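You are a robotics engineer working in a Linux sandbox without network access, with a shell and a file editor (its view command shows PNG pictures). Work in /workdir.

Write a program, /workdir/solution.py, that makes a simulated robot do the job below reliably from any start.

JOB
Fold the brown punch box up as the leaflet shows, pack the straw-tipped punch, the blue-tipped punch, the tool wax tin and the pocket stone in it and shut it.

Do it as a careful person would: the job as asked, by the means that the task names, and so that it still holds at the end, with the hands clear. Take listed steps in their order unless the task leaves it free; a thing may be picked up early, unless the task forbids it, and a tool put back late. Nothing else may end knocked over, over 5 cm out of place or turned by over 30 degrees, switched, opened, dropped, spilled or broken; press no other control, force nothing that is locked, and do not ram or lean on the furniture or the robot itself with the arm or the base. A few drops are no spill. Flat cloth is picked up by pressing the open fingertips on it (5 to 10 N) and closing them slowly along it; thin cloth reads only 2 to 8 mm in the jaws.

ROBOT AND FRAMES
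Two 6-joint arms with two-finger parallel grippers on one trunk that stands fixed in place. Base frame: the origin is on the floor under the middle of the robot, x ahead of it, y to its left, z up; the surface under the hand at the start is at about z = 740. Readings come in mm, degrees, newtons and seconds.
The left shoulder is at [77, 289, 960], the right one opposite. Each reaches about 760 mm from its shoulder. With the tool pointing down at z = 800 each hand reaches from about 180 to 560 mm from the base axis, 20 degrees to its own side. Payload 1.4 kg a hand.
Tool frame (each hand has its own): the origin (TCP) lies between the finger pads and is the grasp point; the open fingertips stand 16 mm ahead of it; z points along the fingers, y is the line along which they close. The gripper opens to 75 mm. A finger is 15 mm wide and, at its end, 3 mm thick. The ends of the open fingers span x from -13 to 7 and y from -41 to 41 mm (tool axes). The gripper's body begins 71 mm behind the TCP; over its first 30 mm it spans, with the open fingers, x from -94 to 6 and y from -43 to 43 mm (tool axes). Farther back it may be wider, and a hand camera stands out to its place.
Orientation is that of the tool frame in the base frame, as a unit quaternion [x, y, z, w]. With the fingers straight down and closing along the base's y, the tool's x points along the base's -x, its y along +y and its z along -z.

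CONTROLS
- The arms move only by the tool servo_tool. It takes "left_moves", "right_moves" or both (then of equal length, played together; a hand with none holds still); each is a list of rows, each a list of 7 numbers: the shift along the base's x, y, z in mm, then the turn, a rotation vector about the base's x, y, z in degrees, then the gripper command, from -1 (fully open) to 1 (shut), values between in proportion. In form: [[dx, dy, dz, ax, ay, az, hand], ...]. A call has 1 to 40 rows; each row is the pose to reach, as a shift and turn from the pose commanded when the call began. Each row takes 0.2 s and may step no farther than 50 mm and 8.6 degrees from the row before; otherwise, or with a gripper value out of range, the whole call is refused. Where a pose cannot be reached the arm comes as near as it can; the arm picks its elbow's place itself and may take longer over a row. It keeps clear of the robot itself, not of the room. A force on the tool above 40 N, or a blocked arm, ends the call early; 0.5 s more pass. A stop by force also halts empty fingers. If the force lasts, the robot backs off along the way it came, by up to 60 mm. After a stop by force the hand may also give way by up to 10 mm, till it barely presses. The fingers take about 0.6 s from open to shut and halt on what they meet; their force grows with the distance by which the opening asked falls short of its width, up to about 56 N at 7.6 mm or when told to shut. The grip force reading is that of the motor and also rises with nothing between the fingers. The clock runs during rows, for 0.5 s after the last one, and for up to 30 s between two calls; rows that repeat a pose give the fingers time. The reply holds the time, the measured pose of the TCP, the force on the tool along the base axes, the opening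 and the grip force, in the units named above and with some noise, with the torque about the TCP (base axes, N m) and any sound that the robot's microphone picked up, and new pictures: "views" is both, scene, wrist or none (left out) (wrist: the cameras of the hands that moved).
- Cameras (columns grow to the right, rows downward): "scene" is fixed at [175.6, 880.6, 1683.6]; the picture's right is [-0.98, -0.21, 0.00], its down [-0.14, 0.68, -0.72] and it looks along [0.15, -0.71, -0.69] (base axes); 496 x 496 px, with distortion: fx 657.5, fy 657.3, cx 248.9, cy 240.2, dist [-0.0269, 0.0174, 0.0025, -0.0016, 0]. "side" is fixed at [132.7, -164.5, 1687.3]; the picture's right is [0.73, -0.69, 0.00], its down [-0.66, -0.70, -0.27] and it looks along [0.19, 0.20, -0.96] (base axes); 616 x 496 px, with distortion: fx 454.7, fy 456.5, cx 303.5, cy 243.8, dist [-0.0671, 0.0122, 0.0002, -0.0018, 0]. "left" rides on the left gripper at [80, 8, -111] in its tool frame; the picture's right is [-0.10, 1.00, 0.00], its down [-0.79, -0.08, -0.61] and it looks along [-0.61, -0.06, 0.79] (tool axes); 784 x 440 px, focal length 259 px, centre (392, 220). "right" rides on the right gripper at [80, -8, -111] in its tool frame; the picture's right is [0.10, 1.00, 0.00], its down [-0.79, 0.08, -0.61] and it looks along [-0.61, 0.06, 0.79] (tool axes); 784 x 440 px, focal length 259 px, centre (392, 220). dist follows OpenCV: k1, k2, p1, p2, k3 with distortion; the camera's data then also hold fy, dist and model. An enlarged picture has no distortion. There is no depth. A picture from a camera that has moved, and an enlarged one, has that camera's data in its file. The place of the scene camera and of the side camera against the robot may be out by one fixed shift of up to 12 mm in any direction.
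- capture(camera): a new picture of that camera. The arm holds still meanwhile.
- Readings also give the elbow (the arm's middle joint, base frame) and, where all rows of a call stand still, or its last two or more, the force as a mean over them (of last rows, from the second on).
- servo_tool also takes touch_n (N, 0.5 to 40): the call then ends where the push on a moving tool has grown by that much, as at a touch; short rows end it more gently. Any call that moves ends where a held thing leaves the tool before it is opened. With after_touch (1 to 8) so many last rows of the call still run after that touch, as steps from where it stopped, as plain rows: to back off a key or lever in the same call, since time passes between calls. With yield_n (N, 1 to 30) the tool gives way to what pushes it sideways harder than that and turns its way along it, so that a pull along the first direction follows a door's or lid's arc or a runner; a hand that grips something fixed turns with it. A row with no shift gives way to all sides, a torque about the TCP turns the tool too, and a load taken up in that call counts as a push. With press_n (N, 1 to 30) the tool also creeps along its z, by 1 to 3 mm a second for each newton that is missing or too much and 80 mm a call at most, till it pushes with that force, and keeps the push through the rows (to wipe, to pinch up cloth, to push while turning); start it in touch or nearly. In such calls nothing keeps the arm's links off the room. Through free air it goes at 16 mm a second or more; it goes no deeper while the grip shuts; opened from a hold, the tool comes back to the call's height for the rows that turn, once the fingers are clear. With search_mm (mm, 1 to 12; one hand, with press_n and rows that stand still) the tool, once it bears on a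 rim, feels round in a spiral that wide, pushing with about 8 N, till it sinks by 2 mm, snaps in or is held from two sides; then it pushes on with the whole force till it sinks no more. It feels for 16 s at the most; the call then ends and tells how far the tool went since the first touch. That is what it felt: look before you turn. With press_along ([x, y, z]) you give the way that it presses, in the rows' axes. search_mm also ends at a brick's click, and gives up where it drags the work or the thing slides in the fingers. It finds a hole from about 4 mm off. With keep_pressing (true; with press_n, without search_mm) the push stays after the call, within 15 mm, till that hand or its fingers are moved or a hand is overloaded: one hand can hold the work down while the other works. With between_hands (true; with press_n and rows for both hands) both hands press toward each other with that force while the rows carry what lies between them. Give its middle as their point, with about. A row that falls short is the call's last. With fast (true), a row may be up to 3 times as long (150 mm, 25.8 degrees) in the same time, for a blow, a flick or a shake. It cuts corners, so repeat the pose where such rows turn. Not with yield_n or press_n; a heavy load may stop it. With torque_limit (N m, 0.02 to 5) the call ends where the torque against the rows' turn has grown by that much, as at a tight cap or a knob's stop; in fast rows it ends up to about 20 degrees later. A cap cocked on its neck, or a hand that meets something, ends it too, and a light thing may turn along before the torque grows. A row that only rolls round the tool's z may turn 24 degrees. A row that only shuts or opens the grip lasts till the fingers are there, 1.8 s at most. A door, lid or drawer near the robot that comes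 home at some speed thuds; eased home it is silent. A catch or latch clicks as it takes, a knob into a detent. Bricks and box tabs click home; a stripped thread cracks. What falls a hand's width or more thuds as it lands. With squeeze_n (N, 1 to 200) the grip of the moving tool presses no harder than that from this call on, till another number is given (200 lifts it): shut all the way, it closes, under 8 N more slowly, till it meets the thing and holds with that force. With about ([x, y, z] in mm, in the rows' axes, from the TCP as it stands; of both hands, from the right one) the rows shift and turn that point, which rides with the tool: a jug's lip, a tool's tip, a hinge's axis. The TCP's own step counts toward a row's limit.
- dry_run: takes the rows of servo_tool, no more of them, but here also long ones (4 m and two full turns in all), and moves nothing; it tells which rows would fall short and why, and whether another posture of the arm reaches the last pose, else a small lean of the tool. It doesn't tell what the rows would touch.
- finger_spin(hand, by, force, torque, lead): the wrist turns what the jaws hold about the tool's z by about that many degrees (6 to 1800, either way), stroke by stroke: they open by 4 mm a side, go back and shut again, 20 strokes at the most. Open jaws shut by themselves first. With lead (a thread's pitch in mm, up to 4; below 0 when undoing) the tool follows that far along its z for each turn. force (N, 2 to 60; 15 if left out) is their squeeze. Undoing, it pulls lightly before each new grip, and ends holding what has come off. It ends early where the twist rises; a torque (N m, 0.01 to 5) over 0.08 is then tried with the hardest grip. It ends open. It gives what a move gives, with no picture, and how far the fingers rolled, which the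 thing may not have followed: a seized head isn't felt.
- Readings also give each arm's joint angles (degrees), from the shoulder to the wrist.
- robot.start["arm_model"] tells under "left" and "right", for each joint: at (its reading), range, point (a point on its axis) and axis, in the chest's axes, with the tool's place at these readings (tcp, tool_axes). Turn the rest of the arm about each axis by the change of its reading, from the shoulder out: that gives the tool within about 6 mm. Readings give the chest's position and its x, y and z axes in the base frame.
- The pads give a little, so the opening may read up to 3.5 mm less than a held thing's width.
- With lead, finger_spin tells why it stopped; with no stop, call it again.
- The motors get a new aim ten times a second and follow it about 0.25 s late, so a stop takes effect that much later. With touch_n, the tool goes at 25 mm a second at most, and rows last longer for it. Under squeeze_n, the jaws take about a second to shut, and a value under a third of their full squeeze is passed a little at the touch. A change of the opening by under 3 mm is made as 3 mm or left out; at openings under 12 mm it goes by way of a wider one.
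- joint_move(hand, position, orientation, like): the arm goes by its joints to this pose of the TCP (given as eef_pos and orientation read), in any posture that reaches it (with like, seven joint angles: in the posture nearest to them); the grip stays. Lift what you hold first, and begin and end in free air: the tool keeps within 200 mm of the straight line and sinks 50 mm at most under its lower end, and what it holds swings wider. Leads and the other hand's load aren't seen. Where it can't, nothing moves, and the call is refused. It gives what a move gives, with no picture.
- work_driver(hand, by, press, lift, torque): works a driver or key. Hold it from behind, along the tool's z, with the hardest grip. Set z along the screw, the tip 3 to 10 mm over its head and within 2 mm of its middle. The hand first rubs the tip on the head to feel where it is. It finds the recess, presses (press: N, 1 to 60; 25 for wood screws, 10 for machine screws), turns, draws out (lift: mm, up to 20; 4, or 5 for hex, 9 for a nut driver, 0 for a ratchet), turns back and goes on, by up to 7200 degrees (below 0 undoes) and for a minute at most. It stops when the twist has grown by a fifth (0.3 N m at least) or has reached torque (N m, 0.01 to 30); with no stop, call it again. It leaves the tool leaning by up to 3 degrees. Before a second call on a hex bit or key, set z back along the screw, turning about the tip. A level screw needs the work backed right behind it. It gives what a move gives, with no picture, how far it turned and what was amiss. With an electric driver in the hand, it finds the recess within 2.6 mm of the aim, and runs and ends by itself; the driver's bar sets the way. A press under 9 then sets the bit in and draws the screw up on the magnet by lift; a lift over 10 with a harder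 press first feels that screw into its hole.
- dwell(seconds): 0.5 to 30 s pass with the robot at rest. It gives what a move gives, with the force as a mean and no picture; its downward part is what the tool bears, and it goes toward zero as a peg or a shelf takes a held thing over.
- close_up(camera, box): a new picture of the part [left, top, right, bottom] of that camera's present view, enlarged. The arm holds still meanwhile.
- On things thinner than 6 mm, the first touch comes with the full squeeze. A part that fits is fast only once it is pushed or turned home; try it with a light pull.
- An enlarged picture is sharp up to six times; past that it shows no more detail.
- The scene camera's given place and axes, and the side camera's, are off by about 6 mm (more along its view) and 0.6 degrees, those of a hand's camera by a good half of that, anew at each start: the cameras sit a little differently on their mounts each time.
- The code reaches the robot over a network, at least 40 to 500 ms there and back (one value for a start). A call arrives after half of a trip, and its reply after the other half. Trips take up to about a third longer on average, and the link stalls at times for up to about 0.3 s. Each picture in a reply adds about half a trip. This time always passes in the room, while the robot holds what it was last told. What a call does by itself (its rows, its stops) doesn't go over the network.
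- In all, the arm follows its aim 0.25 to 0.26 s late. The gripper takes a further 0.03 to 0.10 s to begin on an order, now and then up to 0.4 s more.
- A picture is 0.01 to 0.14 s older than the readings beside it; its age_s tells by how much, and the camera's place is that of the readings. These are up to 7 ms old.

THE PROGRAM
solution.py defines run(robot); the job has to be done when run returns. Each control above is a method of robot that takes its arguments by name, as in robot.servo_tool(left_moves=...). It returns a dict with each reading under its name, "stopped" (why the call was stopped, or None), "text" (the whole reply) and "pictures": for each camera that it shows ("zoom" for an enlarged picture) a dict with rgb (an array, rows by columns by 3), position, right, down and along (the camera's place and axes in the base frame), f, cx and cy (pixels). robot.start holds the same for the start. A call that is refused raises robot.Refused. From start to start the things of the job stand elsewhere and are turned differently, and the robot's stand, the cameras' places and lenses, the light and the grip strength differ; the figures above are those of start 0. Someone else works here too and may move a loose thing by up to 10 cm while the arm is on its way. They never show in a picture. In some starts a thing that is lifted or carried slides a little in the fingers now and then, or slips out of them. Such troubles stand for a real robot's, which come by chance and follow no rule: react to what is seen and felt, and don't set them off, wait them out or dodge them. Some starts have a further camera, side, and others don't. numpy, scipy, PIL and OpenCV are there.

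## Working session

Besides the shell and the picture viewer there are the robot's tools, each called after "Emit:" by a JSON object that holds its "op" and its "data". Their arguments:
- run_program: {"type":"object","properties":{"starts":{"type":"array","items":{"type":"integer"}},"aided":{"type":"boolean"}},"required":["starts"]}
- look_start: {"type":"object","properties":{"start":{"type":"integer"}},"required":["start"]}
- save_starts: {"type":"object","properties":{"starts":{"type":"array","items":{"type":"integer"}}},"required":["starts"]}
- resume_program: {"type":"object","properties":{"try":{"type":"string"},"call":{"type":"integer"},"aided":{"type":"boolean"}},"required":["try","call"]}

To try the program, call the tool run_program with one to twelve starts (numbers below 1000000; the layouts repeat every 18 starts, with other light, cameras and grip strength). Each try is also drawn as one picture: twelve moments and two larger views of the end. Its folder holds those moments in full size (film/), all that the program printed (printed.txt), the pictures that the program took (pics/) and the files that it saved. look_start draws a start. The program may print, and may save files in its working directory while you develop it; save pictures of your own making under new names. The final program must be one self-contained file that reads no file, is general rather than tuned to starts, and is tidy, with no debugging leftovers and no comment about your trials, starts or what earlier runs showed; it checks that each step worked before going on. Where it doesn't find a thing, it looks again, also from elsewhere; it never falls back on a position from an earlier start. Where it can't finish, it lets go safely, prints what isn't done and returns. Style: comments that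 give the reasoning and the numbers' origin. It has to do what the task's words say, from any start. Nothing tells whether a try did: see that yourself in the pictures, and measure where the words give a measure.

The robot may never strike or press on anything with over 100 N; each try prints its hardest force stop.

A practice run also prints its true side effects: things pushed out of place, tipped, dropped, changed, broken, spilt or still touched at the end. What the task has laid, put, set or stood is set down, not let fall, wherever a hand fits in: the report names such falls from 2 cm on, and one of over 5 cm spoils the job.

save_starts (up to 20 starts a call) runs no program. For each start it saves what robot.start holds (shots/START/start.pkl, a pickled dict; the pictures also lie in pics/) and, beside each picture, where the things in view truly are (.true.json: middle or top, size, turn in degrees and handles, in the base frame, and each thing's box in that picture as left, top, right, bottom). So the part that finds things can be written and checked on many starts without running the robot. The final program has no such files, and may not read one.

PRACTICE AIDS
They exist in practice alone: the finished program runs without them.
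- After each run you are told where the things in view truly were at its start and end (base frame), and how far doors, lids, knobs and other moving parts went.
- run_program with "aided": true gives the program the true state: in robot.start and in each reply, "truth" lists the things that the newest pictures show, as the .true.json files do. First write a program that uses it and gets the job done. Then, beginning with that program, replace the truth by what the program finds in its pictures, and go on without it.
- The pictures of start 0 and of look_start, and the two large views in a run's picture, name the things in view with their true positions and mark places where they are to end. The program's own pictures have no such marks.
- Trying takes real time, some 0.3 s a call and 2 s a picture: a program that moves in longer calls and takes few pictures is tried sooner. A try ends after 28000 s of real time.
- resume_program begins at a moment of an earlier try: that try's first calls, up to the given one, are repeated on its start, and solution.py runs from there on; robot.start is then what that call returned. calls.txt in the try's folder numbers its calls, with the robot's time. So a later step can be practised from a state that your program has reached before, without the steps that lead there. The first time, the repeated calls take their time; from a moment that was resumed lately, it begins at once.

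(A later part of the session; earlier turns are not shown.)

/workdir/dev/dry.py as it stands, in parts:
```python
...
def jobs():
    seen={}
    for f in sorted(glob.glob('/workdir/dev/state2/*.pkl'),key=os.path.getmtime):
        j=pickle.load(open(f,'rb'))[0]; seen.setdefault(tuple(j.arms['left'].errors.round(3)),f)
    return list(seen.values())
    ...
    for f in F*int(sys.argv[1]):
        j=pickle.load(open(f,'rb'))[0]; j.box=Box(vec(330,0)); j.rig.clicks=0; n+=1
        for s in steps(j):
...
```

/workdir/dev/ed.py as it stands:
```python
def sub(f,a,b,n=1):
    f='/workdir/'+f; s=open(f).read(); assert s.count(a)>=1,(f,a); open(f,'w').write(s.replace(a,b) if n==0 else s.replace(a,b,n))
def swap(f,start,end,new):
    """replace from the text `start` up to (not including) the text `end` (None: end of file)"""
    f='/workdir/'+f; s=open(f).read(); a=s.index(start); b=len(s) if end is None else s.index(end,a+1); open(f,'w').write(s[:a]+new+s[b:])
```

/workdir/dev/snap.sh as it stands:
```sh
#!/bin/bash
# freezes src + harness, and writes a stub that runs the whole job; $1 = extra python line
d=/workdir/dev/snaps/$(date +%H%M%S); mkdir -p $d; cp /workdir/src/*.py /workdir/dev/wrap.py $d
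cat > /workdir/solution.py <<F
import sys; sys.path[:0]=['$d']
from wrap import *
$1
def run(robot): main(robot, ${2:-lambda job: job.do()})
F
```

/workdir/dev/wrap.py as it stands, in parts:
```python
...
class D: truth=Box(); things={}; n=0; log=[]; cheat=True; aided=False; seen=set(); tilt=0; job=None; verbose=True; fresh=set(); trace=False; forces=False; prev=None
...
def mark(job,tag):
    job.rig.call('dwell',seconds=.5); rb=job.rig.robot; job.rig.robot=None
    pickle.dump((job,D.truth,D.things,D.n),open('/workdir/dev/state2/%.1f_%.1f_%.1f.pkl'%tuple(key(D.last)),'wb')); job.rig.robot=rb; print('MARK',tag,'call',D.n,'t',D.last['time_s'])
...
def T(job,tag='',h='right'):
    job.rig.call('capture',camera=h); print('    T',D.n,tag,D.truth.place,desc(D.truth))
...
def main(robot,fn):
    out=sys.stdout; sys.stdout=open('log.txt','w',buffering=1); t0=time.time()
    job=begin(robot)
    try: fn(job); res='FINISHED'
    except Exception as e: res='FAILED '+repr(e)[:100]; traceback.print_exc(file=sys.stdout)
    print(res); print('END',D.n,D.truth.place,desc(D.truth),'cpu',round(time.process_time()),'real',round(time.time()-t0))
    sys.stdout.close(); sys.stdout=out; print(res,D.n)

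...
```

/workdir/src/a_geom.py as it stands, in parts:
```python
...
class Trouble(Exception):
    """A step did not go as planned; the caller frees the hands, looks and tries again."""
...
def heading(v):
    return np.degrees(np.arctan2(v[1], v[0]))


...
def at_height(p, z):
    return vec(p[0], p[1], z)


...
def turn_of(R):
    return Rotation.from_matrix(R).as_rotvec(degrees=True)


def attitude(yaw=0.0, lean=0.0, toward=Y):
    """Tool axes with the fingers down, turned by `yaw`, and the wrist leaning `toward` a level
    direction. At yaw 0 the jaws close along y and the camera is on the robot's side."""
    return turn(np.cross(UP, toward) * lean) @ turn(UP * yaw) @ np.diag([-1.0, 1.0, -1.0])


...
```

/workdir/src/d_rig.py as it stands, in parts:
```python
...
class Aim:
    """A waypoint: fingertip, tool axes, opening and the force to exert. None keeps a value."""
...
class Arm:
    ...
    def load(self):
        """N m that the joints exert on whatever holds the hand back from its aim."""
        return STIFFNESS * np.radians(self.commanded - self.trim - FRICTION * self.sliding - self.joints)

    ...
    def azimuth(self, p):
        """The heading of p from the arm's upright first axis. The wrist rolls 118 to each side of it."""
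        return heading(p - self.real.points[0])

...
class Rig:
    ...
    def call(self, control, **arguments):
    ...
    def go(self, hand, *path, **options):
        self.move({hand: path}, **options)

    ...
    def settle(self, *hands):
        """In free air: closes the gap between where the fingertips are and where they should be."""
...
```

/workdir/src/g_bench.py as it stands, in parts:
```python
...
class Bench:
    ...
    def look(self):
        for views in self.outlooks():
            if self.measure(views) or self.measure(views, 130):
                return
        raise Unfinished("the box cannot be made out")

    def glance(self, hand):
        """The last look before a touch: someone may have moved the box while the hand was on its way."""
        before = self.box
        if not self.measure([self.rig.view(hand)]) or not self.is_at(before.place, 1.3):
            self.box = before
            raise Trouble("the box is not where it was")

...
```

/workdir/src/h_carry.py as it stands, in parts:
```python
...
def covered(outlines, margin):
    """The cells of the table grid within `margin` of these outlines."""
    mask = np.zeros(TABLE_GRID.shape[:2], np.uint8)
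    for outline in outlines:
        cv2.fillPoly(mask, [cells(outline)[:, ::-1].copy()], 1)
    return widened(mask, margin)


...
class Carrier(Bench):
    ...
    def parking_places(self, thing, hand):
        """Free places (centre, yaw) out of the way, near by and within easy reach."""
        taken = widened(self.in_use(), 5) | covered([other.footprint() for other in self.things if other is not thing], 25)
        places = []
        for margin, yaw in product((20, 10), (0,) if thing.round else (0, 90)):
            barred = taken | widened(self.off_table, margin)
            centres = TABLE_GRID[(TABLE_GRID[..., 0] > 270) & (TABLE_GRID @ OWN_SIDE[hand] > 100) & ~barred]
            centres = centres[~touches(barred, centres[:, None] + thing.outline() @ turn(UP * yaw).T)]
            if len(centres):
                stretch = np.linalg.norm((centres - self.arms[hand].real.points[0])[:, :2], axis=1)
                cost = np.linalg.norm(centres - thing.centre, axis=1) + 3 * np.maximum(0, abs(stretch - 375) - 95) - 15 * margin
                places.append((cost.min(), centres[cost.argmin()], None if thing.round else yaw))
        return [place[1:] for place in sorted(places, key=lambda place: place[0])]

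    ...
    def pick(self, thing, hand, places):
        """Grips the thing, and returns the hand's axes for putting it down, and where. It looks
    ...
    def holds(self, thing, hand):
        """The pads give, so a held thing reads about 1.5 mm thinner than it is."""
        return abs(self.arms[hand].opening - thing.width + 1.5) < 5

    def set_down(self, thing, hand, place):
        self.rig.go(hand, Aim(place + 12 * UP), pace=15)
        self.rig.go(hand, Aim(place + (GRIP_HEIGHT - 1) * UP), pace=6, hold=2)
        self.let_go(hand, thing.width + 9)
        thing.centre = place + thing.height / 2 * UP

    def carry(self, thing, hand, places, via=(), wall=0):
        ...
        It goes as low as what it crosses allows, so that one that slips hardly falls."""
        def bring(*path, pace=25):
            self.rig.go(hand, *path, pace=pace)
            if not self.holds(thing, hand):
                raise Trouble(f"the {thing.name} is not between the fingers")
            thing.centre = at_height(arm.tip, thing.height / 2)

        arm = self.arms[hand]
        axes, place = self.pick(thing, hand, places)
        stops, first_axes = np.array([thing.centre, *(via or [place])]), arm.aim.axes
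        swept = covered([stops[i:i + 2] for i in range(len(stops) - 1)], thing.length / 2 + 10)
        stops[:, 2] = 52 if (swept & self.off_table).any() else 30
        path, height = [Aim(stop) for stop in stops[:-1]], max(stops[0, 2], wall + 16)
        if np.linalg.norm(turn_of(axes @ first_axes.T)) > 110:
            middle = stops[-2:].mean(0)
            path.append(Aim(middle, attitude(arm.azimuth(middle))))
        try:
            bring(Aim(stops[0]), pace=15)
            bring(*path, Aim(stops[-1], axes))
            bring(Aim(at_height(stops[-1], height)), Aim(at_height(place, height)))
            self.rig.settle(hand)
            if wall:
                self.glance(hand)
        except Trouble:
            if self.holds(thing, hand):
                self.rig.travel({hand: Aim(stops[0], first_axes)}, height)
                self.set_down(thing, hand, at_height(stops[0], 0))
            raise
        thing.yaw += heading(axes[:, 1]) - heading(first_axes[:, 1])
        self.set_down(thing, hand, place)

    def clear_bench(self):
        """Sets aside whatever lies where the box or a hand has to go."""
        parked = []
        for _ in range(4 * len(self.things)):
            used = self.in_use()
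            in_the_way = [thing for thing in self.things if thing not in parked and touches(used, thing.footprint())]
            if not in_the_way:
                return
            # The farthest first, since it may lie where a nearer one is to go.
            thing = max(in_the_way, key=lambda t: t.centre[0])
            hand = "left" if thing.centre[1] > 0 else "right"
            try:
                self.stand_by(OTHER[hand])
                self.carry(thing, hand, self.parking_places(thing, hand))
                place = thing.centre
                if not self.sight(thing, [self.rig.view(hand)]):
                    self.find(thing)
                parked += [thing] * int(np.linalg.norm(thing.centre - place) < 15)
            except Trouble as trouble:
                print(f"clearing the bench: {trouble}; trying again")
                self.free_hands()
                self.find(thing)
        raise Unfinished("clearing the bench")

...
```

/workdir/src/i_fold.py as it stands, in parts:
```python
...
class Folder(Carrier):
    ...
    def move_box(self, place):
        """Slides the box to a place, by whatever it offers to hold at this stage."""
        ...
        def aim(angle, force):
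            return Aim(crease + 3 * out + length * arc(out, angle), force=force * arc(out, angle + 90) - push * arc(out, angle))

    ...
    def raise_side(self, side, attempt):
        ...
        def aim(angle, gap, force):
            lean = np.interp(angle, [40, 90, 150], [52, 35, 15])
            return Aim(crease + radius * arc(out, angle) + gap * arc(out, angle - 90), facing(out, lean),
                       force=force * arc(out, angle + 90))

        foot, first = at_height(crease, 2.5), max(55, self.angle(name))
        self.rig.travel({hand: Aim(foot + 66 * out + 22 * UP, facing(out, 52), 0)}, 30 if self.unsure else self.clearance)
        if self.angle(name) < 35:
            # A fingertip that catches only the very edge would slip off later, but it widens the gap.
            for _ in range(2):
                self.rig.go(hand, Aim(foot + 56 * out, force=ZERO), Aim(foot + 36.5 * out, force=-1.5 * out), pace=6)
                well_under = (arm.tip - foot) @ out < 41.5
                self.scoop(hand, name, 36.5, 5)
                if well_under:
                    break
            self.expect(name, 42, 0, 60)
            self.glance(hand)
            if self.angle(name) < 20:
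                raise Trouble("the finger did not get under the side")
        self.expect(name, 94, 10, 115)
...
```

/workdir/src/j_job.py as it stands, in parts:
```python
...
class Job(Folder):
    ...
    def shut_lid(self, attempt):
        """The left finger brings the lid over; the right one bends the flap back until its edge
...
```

```bash
cd /workdir; cat > /tmp/e.py <<'E'
import sys; sys.path[:0]=['/workdir/dev']
from ed import *
f='src/h_carry.py'
swap(f,'        def bring(*path','    def clear_bench','''        def bring(*path, pace=25):
            self.rig.go(hand, *path, pace=pace)
            if not self.holds(thing, hand):
                raise Trouble(f"the {thing.name} is not between the fingers")
            thing.centre = at_height(arm.tip, thing.height / 2)
            passed.extend(path)

        arm, passed = self.arms[hand], []
        axes, place = self.pick(thing, hand, places)
        stops, first_axes = np.array([thing.centre, *(via or [place])]), arm.aim.axes
        swept = covered([stops[i:i + 2] for i in range(len(stops) - 1)], thing.length / 2 + 10)
        stops[:, 2] = 52 if (swept & self.off_table).any() else 30
        path, height = [Aim(stop, first_axes) for stop in stops[:-1]], max(stops[0, 2], wall + 16)
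        if np.linalg.norm(turn_of(axes @ first_axes.T)) > 110:
            middle = stops[-2:].mean(0)
            path.append(Aim(middle, attitude(arm.azimuth(middle))))
        try:
            bring(path[0], pace=15)
            bring(*path[1:], Aim(stops[-1], axes))
            bring(Aim(at_height(stops[-1], height), axes), Aim(at_height(place, height), axes))
            self.rig.settle(hand)
            if wall:
                self.glance(hand)
        except Trouble:
            # What is still held goes back the way it came.
            if self.holds(thing, hand):
                self.rig.go(hand, *passed[::-1], path[0], pace=25)
                self.set_down(thing, hand, at_height(stops[0], 0))
            raise
        thing.yaw += heading(axes[:, 1]) - heading(first_axes[:, 1])
        self.set_down(thing, hand, place)

''')
sub(f,"3 * np.maximum(0, abs(stretch - 375) - 95)","5 * np.maximum(0, abs(stretch - 365) - 90)")
sub('dev/dry.py',"j=pickle.load(open(f,'rb'))[0]; j.box=Box(vec(330,0));","j=pickle.load(open(f,'rb'))[0]; [setattr(a,'trim',np.zeros(6)) for a in j.arms.values()]; j.box=Box(vec(330,0));")
E
python3 /tmp/e.py; (timeout 500 python3 dev/dry.py 1 > /tmp/dry.txt 2>&1 &); cd dev; ls ../shots | head -3; cd ..; PYTHONPATH=dev:src timeout 500 python3 dev/t11.py; sleep 20; cat /tmp/dry.txt
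```

```text
0
1
10Traceback (most recent call last):
  File "/workdir/dev/t11.py", line 1, in <module>
    from t1 import *
  File "/workdir/dev/t1.py", line 2, in <module>
    from c_view import *
  File "/workdir/src/c_view.py", line 1, in <module>
    from b_box import *
  File "/workdir/src/b_box.py", line 1, in <module>
    from a_geom import *
  File "/workdir/src/a_geom.py", line 6, in <module>
    import cv2
ModuleNotFoundError: No module named 'cv2'
```

```bash
cd /workdir; echo $PYTHONPATH; PYTHONPATH=$PYTHONPATH:dev:src timeout 500 python3 dev/t11.py; sleep 60; cat /tmp/dry.txt
```

```text
0 legs 1 | too 0 530,-225,-90 | str 0 525,265,90 | blu 0 285,245,-90 | poc 0 335,-320,-270 || 0,-60 0,-60 0,-60 0,120 0.6
1 legs 4 | blu 0 515,265,-90 | poc 0 515,-265,90 | too 0 330,-330,0 | str 0 565,265,90 || 0,-60 0,-60 0,-60 0,-60 0.9
2 legs 1 | blu 35 515,265,-270 | poc stays | str 0 565,235,-270 | too 0 330,-330,0 || 0,-60 0,-60 0,-60 0,120 1.1
3 legs 1 | str 0 525,265,90 | poc 0 340,-320,-270 | blu 0 285,245,-90 | too 0 530,-265,30 || 0,-60 0,-60 0,-60 0,-60 0.7
4 legs 1 | poc 0 515,-280,-90 | str 0 525,265,-90 | too 0 330,-310,-90 | blu 24 285,245,-270 || 0,-60 0,-60 0,-60 0,-60 0.7
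5 legs 3 | blu 12 545,235,90 | too stays | poc 0 340,-320,-90 | str 0 595,220,90 || 0,-60 0,-60 0,-60 0,-60 1.2
6 legs 1 | too 0 530,-240,-30 | str 0 525,265,-90 | poc 0 340,-320,-90 | blu 28 285,255,87 || 0,-60 0,-60 0,-60 0,-60 0.8
7 legs 1 | poc stays | str stays | too 0 530,-235,-30 | blu 12 555,300,0 || 0,-60 12,-60 0,-60 35,-60 1.3
8 legs 4 | poc 0 515,-240,-270 | too 0 330,-310,90 | str stays | blu 12 590,275,-270 || 0,-60 12,-60 0,-60 0,-60 1.1
9 legs 3 | str 0 525,265,-270 | poc 0 515,-245,-90 | blu 0 285,275,-270 | too 0 330,-310,90 || 0,-60 0,-60 0,-60 0,-60 0.5
10 legs 1 | blu 24 515,265,-90 | poc 0 515,-300,-90 | str 0 285,255,-90 | too stays || 0,-60 0,-60 0,-60 0,120 0.4
11 legs 1 | poc 24 525,-215,90 | too 0 530,-300,90 | str 0 525,265,-90 | blu 0 285,245,90 || 0,-60 0,-60 0,-60 0,-60 0.7
12 legs 1 | too stays | blu 0 515,265,90 | poc 0 515,-300,-90 | str 0 565,265,-90 || 0,-60 0,-60 0,-60 0,120 0.8
13 legs 1 | poc 0 515,-230,90 | str 0 525,265,-90 | too 0 330,-310,90 | blu 0 285,245,-270 || 0,-60 0,-60 0,-60 0,-60 0.6
14 legs 1 | blu 0 515,275,90 | poc 0 515,-250,90 | too 0 330,-330,0 | str stays || 0,-60 0,-60 0,-60 0,-60 0.4
15 legs 1 | poc 24 515,-230,-90 | str 0 525,265,-90 | blu 0 285,245,-90 | too stays || 0,-60 0,-60 0,120 0,-60 0.5
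16 legs 1 | poc 0 515,-255,-90 | str 0 525,265,-90 | blu stays | too 0 330,-310,90 || 0,-60 0,-60 0,-60 0,-60 0.4
17 legs 3 | blu 0 515,275,-270 | poc 0 335,-320,90 | too 0 530,-260,90 | str 0 565,265,90 || 0,-60 0,-60 0,-60 0,120 0.7
```

```bash
cd /workdir; sleep 120; cat /tmp/dry.txt; pgrep -f dry.py; dev/snap.sh 'D.cheat=False' 'lambda job: (job.pack(), job.persist("shutting the lid", job.shut_lid, job.is_shut))'
```

```text
46 {}
look l margin 21 J6 lean 8 xmin 190 jump 18
look r margin 36 J3 lean 2 xmin 190 jump 20
push_ear:137 l margin 8 J6 lean 5 xmin 126 jump 20
push_ear:139 l margin 8 J6 lean 4 xmin 126 jump 5
push_ear:142 l margin 8 J6 lean 0 xmin 137 jump 7
push_ear:144 l margin 16 J6 lean 3 xmin 190 jump 8
push_ear:137 r margin 8 J6 lean 0 xmin 139 jump 12
push_ear:139 r margin 8 J6 lean 0 xmin 139 jump 7
push_ear:142 r margin 7 J6 lean 0 xmin 151 jump 8
push_ear:144 r margin 32 J6 lean 0 xmin 190 jump 6
square_sides:172 r margin 22 J6 lean 11 xmin 167 jump 25
square_sides:174 r margin 22 J6 lean 10 xmin 167 jump 5
square_sides:175 r margin 24 J6 lean 5 xmin 187 jump 3
square_sides:176 r margin 22 J6 lean 11 xmin 168 jump 7
fold_wing:305 l margin 3 J6 lean 0 xmin 137 jump 13
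fold_wing:307 l margin 3 J6 lean 0 xmin 165 jump 7
fold_flap:321 r margin 36 J3 lean 10 xmin 228 jump 13
```

Emit:
{"op": "resume_program", "data": {"try": "089_start41", "call": 473, "aided": true}}

```text
start 41: the program ran to its end; ended at 1472 s after 166 calls; force stops 0; side effects: none; picture: runs/092_start41/film.png
truly, at the start (base frame, mm): brown punch box middle [508.0, -148.0, 741.0], turned 55.0 degrees; straw-tipped punch middle [411.0, 84.0, 749.0], turned 12.0 degrees; brown punch box inside top [506.0, -147.0, 743.0], turned 55.0 degrees; blue-tipped punch middle [547.0, 95.0, 748.0], turned -145.0 degrees; tool wax tin middle [525.0, -419.0, 749.0], turned 170.0 degrees; pocket stone middle [440.0, -368.0, 748.0], turned 64.0 degrees; folded blue t-shirt middle [540.0, 458.0, 769.0], turned -89.0 degrees; folded blue t-shirt middle [536.0, 448.0, 749.0], turned -91.0 degrees; brown punch box right lid wing middle [418.0, 22.0, 741.0], turned to 0.0 degrees (shut 90.0, open 0.0)
truly, at the end (base frame, mm): brown punch box middle [396.0, -54.0, 741.0], turned -2.0 degrees; straw-tipped punch middle [389.0, -5.0, 752.0], turned 178.0 degrees; brown punch box inside top [396.0, -52.0, 743.0], turned -2.0 degrees; blue-tipped punch middle [396.0, -31.0, 751.0], turned -12.0 degrees; tool wax tin middle [356.0, -72.0, 752.0], turned -131.0 degrees; pocket stone middle [419.0, -84.0, 751.0], turned -3.0 degrees; brown punch box wall top middle [393.0, -115.0, 787.0], turned to 82.8 degrees (shut 90.0, open 0.0); brown punch box front wall middle [393.0, -118.0, 764.0], turned to 89.4 degrees (shut 90.0, open 0.0); brown punch box inner wall middle [393.0, -111.0, 765.0], turned to 96.2 degrees (shut 90.0, open 0.0);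 brown punch box lid flap middle [394.0, -106.0, 762.0], turned to 83.7 degrees (shut 90.0, open 0.0); brown punch box right front ear middle [441.0, -116.0, 764.0], turned to 89.6 degrees (shut 90.0, open 0.0); brown punch box left front ear middle [345.0, -113.0, 764.0], turned to 89.6 degrees (shut 90.0, open 0.0); brown punch box back wall middle [398.0, 11.0, 764.0], turned to 87.4 degrees (shut 90.0, open 0.0); brown punch box lid middle [396.0, -47.0, 783.0], turned to 95.8 degrees (shut 90.0, open 0.0); brown punch box left back ear middle [347.0, 9.0, 764.0], turned to 89.4 degrees (shut 90.0, open 0.0); brown punch box right back ear middle [449.0, 5.0, 764.0], turned to 89.4 degrees (shut 90.0, open 0.0)
truly, parts that move: brown punch box right lid wing turns from 90 (shut) to 0 (open) degrees: 0 at the start, -0.1 to 159.4 on the way, 89.8 at the end; brown punch box left back ear turns from 90 (shut) to 0 (open) degrees: 0 at the start, -69.3 to 167.2 on the way, 89.4 at the end; brown punch box left side turns from 90 (shut) to 0 (open) degrees: -0 at the start, -0.1 to 158 on the way, 90 at the end; brown punch box back wall turns from 90 (shut) to 0 (open) degrees: -0 at the start, -0.4 to 91 on the way, 87.4 at the end; brown punch box left lid wing turns from 90 (shut) to 0 (open) degrees: 0 at the start, -0.4 to 157.1 on the way, 88.5 at the end; brown punch box lid flap turns from 90 (shut) to 0 (open) degrees: 0 at the start, -16.2 to 118.2 on the way, 83.7 at the end; brown punch box lid turns from 90 (shut) to 0 (open) degrees: -0 at the start, -0.1 to 95.8 on the way, 95.8 at the end; brown punch box right back ear turns from 90 (shut) to 0 (open) degrees: 0 at the start, -74.2 to 159.8 on the way, 89.4 at the end
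FINISHED 639
```

```bash
cd /workdir; cat runs/092*/log.txt | cut -c1-220
```

```text
MARK packing the straw-tipped punch #0 call 474 t 1133.9
MARK moving the box #0 call 475 t 1135.4
  479 pinch/glance ok n209 0.93 d[-5.4  6.4  0.9] 
  JM 487 left
  491 persist/look ok n605 0.86 d[-6.1  6.   0.5] 
  carry 494 straw-tipped punch left [579.6 215.5   9.5] -270 ([586.0, 209.0, 749.0], 89.0) -> [(array([413.9, -34.2,   3. ]), np.float64(119.51108138498762))]
  sight 496 stays straw- True 0.67 [ 3.5 -5.9]
  sight 500 stays straw- True 0.64 [ 0.3 -3.6]
  508 carry/glance ok n272 0.91 d[-3.7  3.2  0.4] 
  sight 514 pack_thing straw- True 0.68 [ 1.9 -5.5]
  519 persist/look ok n600 0.84 d[-6.1  7.1  0.6] 
MARK packing the blue-tipped punch #0 call 520 t 1226.8
  carry 521 blue-tipped punch left [530.3 241.5   8.5] 269 ([541.0, 232.0, 748.0], -92.0) -> [(array([393.1, -45. ,   3. ]), np.float64(119.64632864289237))]
  sight 524 stays blue-t True 0.70 [-4.   2.2]
  sight 527 stays blue-t True 0.69 [-4.7  2.9]
  535 carry/glance ok n274 0.92 d[-4.7  3.9  0.4] 
  sight 541 pack_thing blue-t True 0.64 [ 3.  -7.1]
  546 persist/look ok n613 0.86 d[-5.7  7.2  0.6] 
MARK packing the tool wax tin #0 call 547 t 1280.8
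  carry 549 tool wax tin right [ 525.7 -409.5    9. ] 0 ([525.0, -419.0, 749.0], 170.0) -> [(array([342.6, -30.2,   3. ]), np.float64(119.64463569511184))]
  sight 553 stays tool w True 0.70 [7.4 1.4]
  sight 557 stays tool w True 0.70 [7.9 0.9]
  564 carry/glance ok n264 0.97 d[-5.1  8.5  0.3] 
  sight 570 pack_thing tool w True 0.45 [ 2.5 -4.5]
  574 persist/look ok n557 0.88 d[-5.7  6.7  0.7] 
MARK packing the pocket stone #0 call 575 t 1334.1
  carry 577 pocket stone right [ 438.8 -388.7    8. ] 0 ([439.0, -397.0, 748.0], -1.0) -> [(array([363.8, -90.1,   3. ]), np.float64(119.65254743971263))]
  sight 579 stays pocket True 0.70 [5.4 0.5]
  sight 581 stays pocket True 0.70 [6.  1.1]
  588 carry/glance ok n120 0.86 d[-4.1  9.2  0.9] 
  sight 594 pack_thing pocket True 0.68 [ 1.8 -2.7]
  598 persist/look ok n593 0.88 d[-6.6  6.   0.3] 
MARK shutting the lid #0 call 599 t 1380.5
MARK moving the box #0 call 600 t 1381.9
  606 pinch/glance ok n236 0.90 d[-6.   7.8  0.4] 
  617 persist/look ok n675 0.88 d[-6.9  7.4  0.4] 
  639 persist/look ok n719 0.96 d[-7.4  6.6  0.6] bw=87+3 l=96-10 f=84-15
FINISHED
END 639 [396. -54.  88.] fw=89 wt=83 iw=96 bw=87 l=96 f=84 ls=90 lfe=90 lbe=89 lw=88 rs=90 rfe=90 rbe=89 rw=90 cpu 11 real 212
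```

```bash
cd /workdir; cat > solution.py <<'E'
import sys; sys.path[:0]=['/workdir/dev']
from wrap import *
D.cheat=False
def f(job):
    job.move_box(FOR_FRONT); mark(job,'ready'); D.trace='scene'; job.shut_lid(0); D.trace=False; T(job); job.rig.call('dwell',seconds=20); T(job); job.look()
def run(robot): main(robot,f)
E
```

```text
(no output)
```

Emit:
{"op": "resume_program", "data": {"try": "092_start41", "call": 599, "aided": true}}

```text
start 41: the program ran to its end; ended at 1513 s after 65 calls; force stops 0; side effects: none; picture: runs/093_start41/film.png
truly, at the start (base frame, mm): brown punch box middle [508.0, -148.0, 741.0], turned 55.0 degrees; straw-tipped punch middle [411.0, 84.0, 749.0], turned 12.0 degrees; brown punch box inside top [506.0, -147.0, 743.0], turned 55.0 degrees; blue-tipped punch middle [547.0, 95.0, 748.0], turned -145.0 degrees; tool wax tin middle [525.0, -419.0, 749.0], turned 170.0 degrees; pocket stone middle [440.0, -368.0, 748.0], turned 64.0 degrees; folded blue t-shirt middle [540.0, 458.0, 769.0], turned -89.0 degrees; folded blue t-shirt middle [536.0, 448.0, 749.0], turned -91.0 degrees; brown punch box right lid wing middle [418.0, 22.0, 741.0], turned to 0.0 degrees (shut 90.0, open 0.0)
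truly, at the end (base frame, mm): brown punch box middle [395.0, -54.0, 741.0], turned -2.0 degrees; brown punch box inside top [395.0, -53.0, 743.0], turned -2.0 degrees; tool wax tin middle [354.0, -79.0, 752.0], turned -131.0 degrees; pocket stone middle [418.0, -85.0, 751.0], turned -3.0 degrees; brown punch box wall top middle [392.0, -115.0, 787.0], turned to 82.8 degrees (shut 90.0, open 0.0); brown punch box front wall middle [392.0, -119.0, 764.0], turned to 89.4 degrees (shut 90.0, open 0.0); brown punch box inner wall middle [392.0, -112.0, 765.0], turned to 96.2 degrees (shut 90.0, open 0.0); brown punch box lid flap middle [392.0, -107.0, 762.0], turned to 84.0 degrees (shut 90.0, open 0.0); brown punch box left front ear middle [344.0, -113.0, 764.0], turned to 89.6 degrees (shut 90.0, open 0.0); brown punch box back wall middle [397.0, 11.0, 764.0], turned to 87.4 degrees (shut 90.0, open 0.0); brown punch box lid middle [395.0, -47.0, 783.0], turned to 95.6 degrees (shut 90.0, open 0.0); brown punch box left back ear middle [346.0, 9.0, 764.0], turned to 89.4 degrees (shut 90.0, open 0.0); brown punch box right back ear middle [448.0, 4.0, 764.0], turned to 89.4 degrees (shut 90.0, open 0.0); brown punch box right side middle [471.0, -58.0, 764.0], turned to 90.0 degrees (shut 90.0, open 0.0); brown punch box right lid wing middle [467.0, -52.0, 767.0], turned to 89.4 degrees (shut 90.0, open 0.0); brown punch box left side middle [318.0, -51.0, 764.0], turned to 89.9 degrees (shut 90.0, open 0.0)
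truly, parts that move: brown punch box right lid wing turns from 90 (shut) to 0 (open) degrees: 0 at the start, 0 to 90.3 on the way, 89.4 at the end; brown punch box lid flap turns from 90 (shut) to 0 (open) degrees: 59.2 at the start, 58.9 to 122.4 on the way, 84 at the end; brown punch box lid turns from 90 (shut) to 0 (open) degrees: 7 at the start, 6.9 to 95.8 on the way, 95.6 at the end; brown punch box wall top turns from 90 (shut) to 0 (open) degrees: 82.9 at the start, 82.8 to 83.5 on the way, 82.8 at the end; brown punch box left front ear turns from 90 (shut) to 0 (open) degrees: 89.6 at the start, 89.6 to 89.6 on the way, 89.6 at the end; brown punch box front wall turns from 90 (shut) to 0 (open) degrees: 89.4 at the start, 89.4 to 89.6 on the way, 89.4 at the end; brown punch box inner wall turns from 90 (shut) to 0 (open) degrees: 96.1 at the start, 95.9 to 97.4 on the way, 96.2 at the end; brown punch box left lid wing turns from 90 (shut) to 0 (open) degrees: 89.1 at the start, 88.3 to 89.1 on the way, 88.3 at the end
FINISHED 664
```

```bash
cd /workdir; cat runs/093*/log.txt | cut -c1-220; grep -n 'rig.move\|rig.go' src/j_job.py | cut -c1-80
```

```text
MARK moving the box #0 call 600 t 1382.0
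  606 pinch/glance ok n196 0.89 d[-6.4  8.3  0.5] 
  617 persist/look ok n666 0.88 d[-6.2  7.4  0.3] 
MARK ready call 618 t 1418.2
    ~ 620 over 53 [395. -55.  88.] fw=89 wt=83 iw=96 bw=35 l=7 f=59 ls=90 lfe=90 lbe=92 lw=89 rs=90 rfe=90 rbe=89 rw=90
    ~ 628 shut_lid 54  bw=91 l=59
    ~ 638 shut_lid 64  l=61 f=68
    ~ 640 shut_lid 64  l=63 f=82
    ~ 642 shut_lid 64  f=98
    ~ 644 shut_lid 64  f=114
    ~ 646 shut_lid 64  l=67 f=121
    ~ 648 shut_lid 64  l=75
    ~ 650 shut_lid 64  bw=89 l=81 f=118
    ~ 652 shut_lid 65  l=96 f=84 lbe=89
    T 659  [395. -54.  88.] fw=89 wt=83 iw=96 bw=87 l=96 f=84 ls=90 lfe=90 lbe=89 lw=88 rs=90 rfe=90 rbe=89 rw=89
    T 661  [395. -54.  88.] fw=89 wt=83 iw=96 bw=87 l=96 f=84 ls=90 lfe=90 lbe=89 lw=88 rs=90 rfe=90 rbe=89 rw=89
  664 f/look ok n684 0.95 d[-6.3  6.1  0.6] bw=87+1 l=96-9 f=84-20
FINISHED
END 664 [395. -54.  88.] fw=89 wt=83 iw=96 bw=87 l=96 f=84 ls=90 lfe=90 lbe=89 lw=88 rs=90 rfe=90 rbe=89 rw=89 cpu 5 real 98
50:        rig.go("left", on_lid(wall, lid, 215, 62, 0, gap=25), pace=15)
54:        rig.go("left", on_lid(wall, lid, 215, 62, 0), on_lid(60, 13, 205, 58,
57:        rig.go("right", Aim(box.spot(-110, 0, 60)), Aim(ready.tip - 30 * rear
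59:        rig.go("right", on_flap(59, flap, 1), pace=5)
64:            rig.move({"right": [tuck], "left": [on_lid(90, lid, 175, 38, pres
65:        rig.move({"right": [Aim(box.spot(-54, 0, 49), force=2 * rear)], "left
67:        rig.move({"right": [Aim(tip - 3 * rear, force=ZERO), Aim(tip - 30 * r
69:        rig.go("left", on_lid(90, 90, 175, 35, 5, 2), pace=5, hold=3)
70:        rig.go("left", Aim(force=ZERO), Aim(self.arms["left"].aim.tip + 60 * 
```

```bash
cd /workdir; grep -h 'scoop.*side' runs/089*/log.txt | awk '{print $5,$6,$9}' | sort -n | tr '\n' ';'; sed -i 's/@ out < 41.5/@ out < 40.5/' src/i_fold.py; dev/snap.sh 'D.cheat=False'
```

```text
33.3 0.3 31.3;34.8 1.7 33.3;35.0 3.2 33.7;36.0 2.1 33.2;36.1 2.3 34.0;37.0 0.6 34.5;37.0 2.1 34.4;37.1 -0.1 34.5;37.1 2.1 35.6;37.5 0.8 35.2;37.6 0.4 34.6;37.8 1.0 35.8;37.9 0.3 34.7;37.9 1.2 35.0;38.1 0.7 35.6;38.6 1.0 36.1;41.0 1.3 42.9;42.7 0.2 42.0;42.9 0.4 42.3;43.0 -1.3 41.9;43.9 -1.1 42.8;
```

Emit:
{"op": "run_program", "data": {"starts": [45,46,47,48,49,50,51,52,53,55], "aided": true}}

```text
start 45: the program ran to its end; ended at 1228 s after 646 calls; force stops 0; side effects: none; picture: runs/094_start45/film.png
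truly, at the start (base frame, mm): brown punch box middle [453.0, 1.0, 741.0], turned 81.0 degrees; straw-tipped punch middle [500.0, 252.0, 749.0], turned -103.0 degrees; brown punch box inside top [451.0, 1.0, 743.0], turned 81.0 degrees; blue-tipped punch middle [297.0, 197.0, 748.0], turned 41.0 degrees; tool wax tin middle [269.0, -198.0, 749.0], turned 26.0 degrees; pocket stone middle [450.0, -193.0, 748.0], turned 141.0 degrees; brown punch box right lid wing middle [297.0, 114.0, 741.0], turned to 0.0 degrees (shut 90.0, open 0.0); brown punch box left back ear middle [353.0, -84.0, 741.0], turned to 0.0 degrees (shut 90.0, open 0.0); brown punch box left lid wing middle [271.0, -61.0, 741.0], turned to 0.0 degrees (shut 90.0, open 0.0); brown punch box right back ear middle [383.0, 112.0, 741.0], turned to 0.0 degrees (shut 90.0, open 0.0); brown punch box lid middle [287.0, 26.0, 741.0], turned to -0.0 degrees (shut 90.0, open 0.0); brown punch box back wall middle [367.0, 14.0, 741.0], turned to -0.0 degrees (shut 90.0, open 0.0); brown punch box left side middle [438.0, -97.0, 741.0], turned to -0.0 degrees (shut 90.0, open 0.0); brown punch box lid flap middle [211.0, 38.0, 741.0], turned to -0.0 degrees (shut 90.0, open 0.0); brown punch box right side middle [468.0, 99.0, 741.0], turned to -0.0 degrees (shut 90.0, open 0.0); brown punch box left front ear middle [526.0, -110.0, 741.0], turned to -0.0 degrees (shut 90.0, open 0.0)
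truly, at the end (base frame, mm): brown punch box middle [380.0, -48.0, 741.0], turned -1.0 degrees; straw-tipped punch middle [381.0, -3.0, 752.0], turned 177.0 degrees; brown punch box inside top [380.0, -47.0, 743.0], turned -1.0 degrees; blue-tipped punch middle [385.0, -29.0, 751.0], turned -14.0 degrees; tool wax tin middle [343.0, -69.0, 752.0], turned 85.0 degrees; brown punch box wall top middle [380.0, -109.0, 787.0], turned to 83.0 degrees (shut 90.0, open 0.0); brown punch box front wall middle [380.0, -113.0, 764.0], turned to 89.4 degrees (shut 90.0, open 0.0); brown punch box inner wall middle [380.0, -106.0, 765.0], turned to 96.0 degrees (shut 90.0, open 0.0); brown punch box lid flap middle [380.0, -101.0, 766.0], turned to 85.8 degrees (shut 90.0, open 0.0); brown punch box right front ear middle [428.0, -110.0, 764.0], turned to 89.6 degrees (shut 90.0, open 0.0); brown punch box left front ear middle [332.0, -109.0, 764.0], turned to 89.6 degrees (shut 90.0, open 0.0); brown punch box back wall middle [381.0, 17.0, 764.0], turned to 87.3 degrees (shut 90.0, open 0.0); brown punch box lid middle [380.0, -41.0, 785.0], turned to 93.8 degrees (shut 90.0, open 0.0); brown punch box left back ear middle [330.0, 13.0, 764.0], turned to 89.9 degrees (shut 90.0, open 0.0); brown punch box right lid wing middle [453.0, -44.0, 769.0], turned to 88.2 degrees (shut 90.0, open 0.0); brown punch box right side middle [457.0, -49.0, 764.0], turned to 89.4 degrees (shut 90.0, open 0.0)
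truly, parts that move: brown punch box right lid wing turns from 90 (shut) to 0 (open) degrees: 0 at the start, 0 to 158.4 on the way, 88.2 at the end; brown punch box left back ear turns from 90 (shut) to 0 (open) degrees: 0 at the start, -75.3 to 171.8 on the way, 89.9 at the end; brown punch box left lid wing turns from 90 (shut) to 0 (open) degrees: 0 at the start, -0.1 to 159.8 on the way, 88.4 at the end; brown punch box right back ear turns from 90 (shut) to 0 (open) degrees: 0 at the start, -71 to 160.7 on the way, 89.7 at the end; brown punch box lid turns from 90 (shut) to 0 (open) degrees: -0 at the start, -0 to 93.8 on the way, 93.8 at the end; brown punch box back wall turns from 90 (shut) to 0 (open) degrees: -0 at the start, -0.4 to 91 on the way, 87.3 at the end; brown punch box left side turns from 90 (shut) to 0 (open) degrees: -0 at the start, -0.1 to 159.8 on the way, 88.9 at the end; brown punch box lid flap turns from 90 (shut) to 0 (open) degrees: -0 at the start, -15.5 to 118.5 on the way, 85.8 at the end
FINISHED 646

start 46: the program ran to its end; ended at 1150 s after 621 calls; force stops 0; side effects: none; picture: runs/094_start46/film.png
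truly, at the start (base frame, mm): brown punch box middle [365.0, -116.0, 741.0], turned -96.0 degrees; straw-tipped punch middle [334.0, 124.0, 749.0], turned -100.0 degrees; brown punch box inside top [367.0, -116.0, 743.0], turned -96.0 degrees; blue-tipped punch middle [551.0, 86.0, 748.0], turned 95.0 degrees; tool wax tin middle [321.0, -326.0, 749.0], turned 160.0 degrees; pocket stone middle [468.0, -298.0, 748.0], turned 130.0 degrees; brown punch box left front ear middle [287.0, -8.0, 741.0], turned to -0.0 degrees (shut 90.0, open 0.0); brown punch box left side middle [376.0, -17.0, 741.0], turned to -0.0 degrees (shut 90.0, open 0.0); brown punch box right side middle [355.0, -214.0, 741.0], turned to -0.0 degrees (shut 90.0, open 0.0); brown punch box right front ear middle [266.0, -204.0, 741.0], turned to -0.0 degrees (shut 90.0, open 0.0); brown punch box right back ear middle [440.0, -223.0, 741.0], turned to 0.0 degrees (shut 90.0, open 0.0); brown punch box front wall middle [279.0, -106.0, 741.0], turned to -0.0 degrees (shut 90.0, open 0.0); brown punch box left back ear middle [462.0, -27.0, 741.0], turned to 0.0 degrees (shut 90.0, open 0.0); brown punch box wall top middle [253.0, -104.0, 741.0], turned to -0.0 degrees (shut 90.0, open 0.0); brown punch box inner wall middle [228.0, -101.0, 741.0], turned to 0.0 degrees (shut 90.0, open 0.0); brown punch box back wall middle [452.0, -125.0, 741.0], turned to -0.0 degrees (shut 90.0, open 0.0)
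truly, at the end (base frame, mm): brown punch box middle [391.0, -52.0, 741.0], turned -1.0 degrees; straw-tipped punch middle [395.0, -5.0, 752.0], turned 1.0 degrees; brown punch box inside top [391.0, -51.0, 743.0], turned -1.0 degrees; blue-tipped punch middle [399.0, -35.0, 751.0], turned 179.0 degrees; tool wax tin middle [352.0, -72.0, 752.0], turned -130.0 degrees; pocket stone middle [417.0, -82.0, 751.0], turned -180.0 degrees; brown punch box wall top middle [390.0, -114.0, 787.0], turned to 82.1 degrees (shut 90.0, open 0.0); brown punch box front wall middle [390.0, -117.0, 764.0], turned to 89.4 degrees (shut 90.0, open 0.0); brown punch box inner wall middle [390.0, -110.0, 765.0], turned to 96.9 degrees (shut 90.0, open 0.0); brown punch box lid flap middle [390.0, -105.0, 762.0], turned to 83.7 degrees (shut 90.0, open 0.0); brown punch box right front ear middle [438.0, -114.0, 764.0], turned to 89.6 degrees (shut 90.0, open 0.0); brown punch box left front ear middle [342.0, -113.0, 764.0], turned to 89.6 degrees (shut 90.0, open 0.0); brown punch box back wall middle [391.0, 13.0, 764.0], turned to 87.4 degrees (shut 90.0, open 0.0); brown punch box lid middle [391.0, -45.0, 783.0], turned to 95.8 degrees (shut 90.0, open 0.0); brown punch box left back ear middle [340.0, 9.0, 764.0], turned to 89.4 degrees (shut 90.0, open 0.0); brown punch box right side middle [467.0, -53.0, 764.0], turned to 89.9 degrees (shut 90.0, open 0.0)
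truly, parts that move: brown punch box left front ear turns from 90 (shut) to 0 (open) degrees: -0 at the start, -72.1 to 145.3 on the way, 89.6 at the end; brown punch box left side turns from 90 (shut) to 0 (open) degrees: -0 at the start, -0 to 158.8 on the way, 90 at the end; brown punch box right side turns from 90 (shut) to 0 (open) degrees: -0 at the start, -0 to 158.6 on the way, 89.9 at the end; brown punch box right front ear turns from 90 (shut) to 0 (open) degrees: -0 at the start, -71.6 to 147.7 on the way, 89.6 at the end; brown punch box right back ear turns from 90 (shut) to 0 (open) degrees: 0 at the start, -71.5 to 161.1 on the way, 89.4 at the end; brown punch box front wall turns from 90 (shut) to 0 (open) degrees: -0 at the start, -0 to 90.6 on the way, 89.4 at the end; brown punch box left back ear turns from 90 (shut) to 0 (open) degrees: 0 at the start, -72 to 166.6 on the way, 89.4 at the end; brown punch box wall top turns from 90 (shut) to 0 (open) degrees: -0 at the start, -0 to 98.1 on the way, 82.1 at the end
FINISHED 621

start 47: the program ran to its end; ended at 1228 s after 613 calls; force stops 0; side effects: none; picture: runs/094_start47/film.png
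truly, at the start (base frame, mm): brown punch box middle [456.0, -25.0, 741.0], turned -90.0 degrees; straw-tipped punch middle [485.0, 240.0, 749.0], turned -76.0 degrees; brown punch box inside top [458.0, -25.0, 743.0], turned -90.0 degrees; blue-tipped punch middle [365.0, 311.0, 748.0], turned 20.0 degrees; tool wax tin middle [508.0, -299.0, 749.0], turned -25.0 degrees; pocket stone middle [603.0, -172.0, 748.0], turned 55.0 degrees; brown punch box left front ear middle [367.0, 75.0, 741.0], turned to -0.0 degrees (shut 90.0, open 0.0); brown punch box inner wall middle [318.0, -24.0, 741.0], turned to 0.0 degrees (shut 90.0, open 0.0); brown punch box left side middle [457.0, 75.0, 741.0], turned to -0.0 degrees (shut 90.0, open 0.0); brown punch box wall top middle [343.0, -24.0, 741.0], turned to -0.0 degrees (shut 90.0, open 0.0); brown punch box front wall middle [369.0, -24.0, 741.0], turned to -0.0 degrees (shut 90.0, open 0.0); brown punch box left back ear middle [543.0, 74.0, 741.0], turned to 0.0 degrees (shut 90.0, open 0.0); brown punch box right front ear middle [366.0, -123.0, 741.0], turned to -0.0 degrees (shut 90.0, open 0.0); brown punch box back wall middle [543.0, -25.0, 741.0], turned to -0.0 degrees (shut 90.0, open 0.0); brown punch box right side middle [455.0, -124.0, 741.0], turned to -0.0 degrees (shut 90.0, open 0.0); brown punch box left lid wing middle [628.0, 63.0, 741.0], turned to 0.0 degrees (shut 90.0, open 0.0)
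truly, at the end (base frame, mm): brown punch box middle [386.0, -55.0, 741.0], turned -3.0 degrees; straw-tipped punch middle [392.0, -5.0, 752.0], turned -2.0 degrees; brown punch box inside top [386.0, -53.0, 743.0], turned -3.0 degrees; blue-tipped punch middle [388.0, -30.0, 751.0], turned -11.0 degrees; tool wax tin middle [347.0, -71.0, 752.0], turned 34.0 degrees; brown punch box wall top middle [384.0, -116.0, 787.0], turned to 83.8 degrees (shut 90.0, open 0.0); brown punch box front wall middle [383.0, -119.0, 764.0], turned to 89.4 degrees (shut 90.0, open 0.0); brown punch box inner wall middle [384.0, -112.0, 765.0], turned to 95.3 degrees (shut 90.0, open 0.0); brown punch box lid flap middle [384.0, -107.0, 762.0], turned to 83.8 degrees (shut 90.0, open 0.0); brown punch box right front ear middle [431.0, -118.0, 764.0], turned to 89.6 degrees (shut 90.0, open 0.0); brown punch box left front ear middle [336.0, -113.0, 764.0], turned to 89.6 degrees (shut 90.0, open 0.0); brown punch box back wall middle [389.0, 10.0, 764.0], turned to 87.4 degrees (shut 90.0, open 0.0); brown punch box lid middle [387.0, -48.0, 783.0], turned to 95.8 degrees (shut 90.0, open 0.0); brown punch box left back ear middle [338.0, 9.0, 764.0], turned to 89.4 degrees (shut 90.0, open 0.0); brown punch box right back ear middle [440.0, 4.0, 764.0], turned to 89.4 degrees (shut 90.0, open 0.0); brown punch box right side middle [463.0, -58.0, 764.0], turned to 89.9 degrees (shut 90.0, open 0.0)
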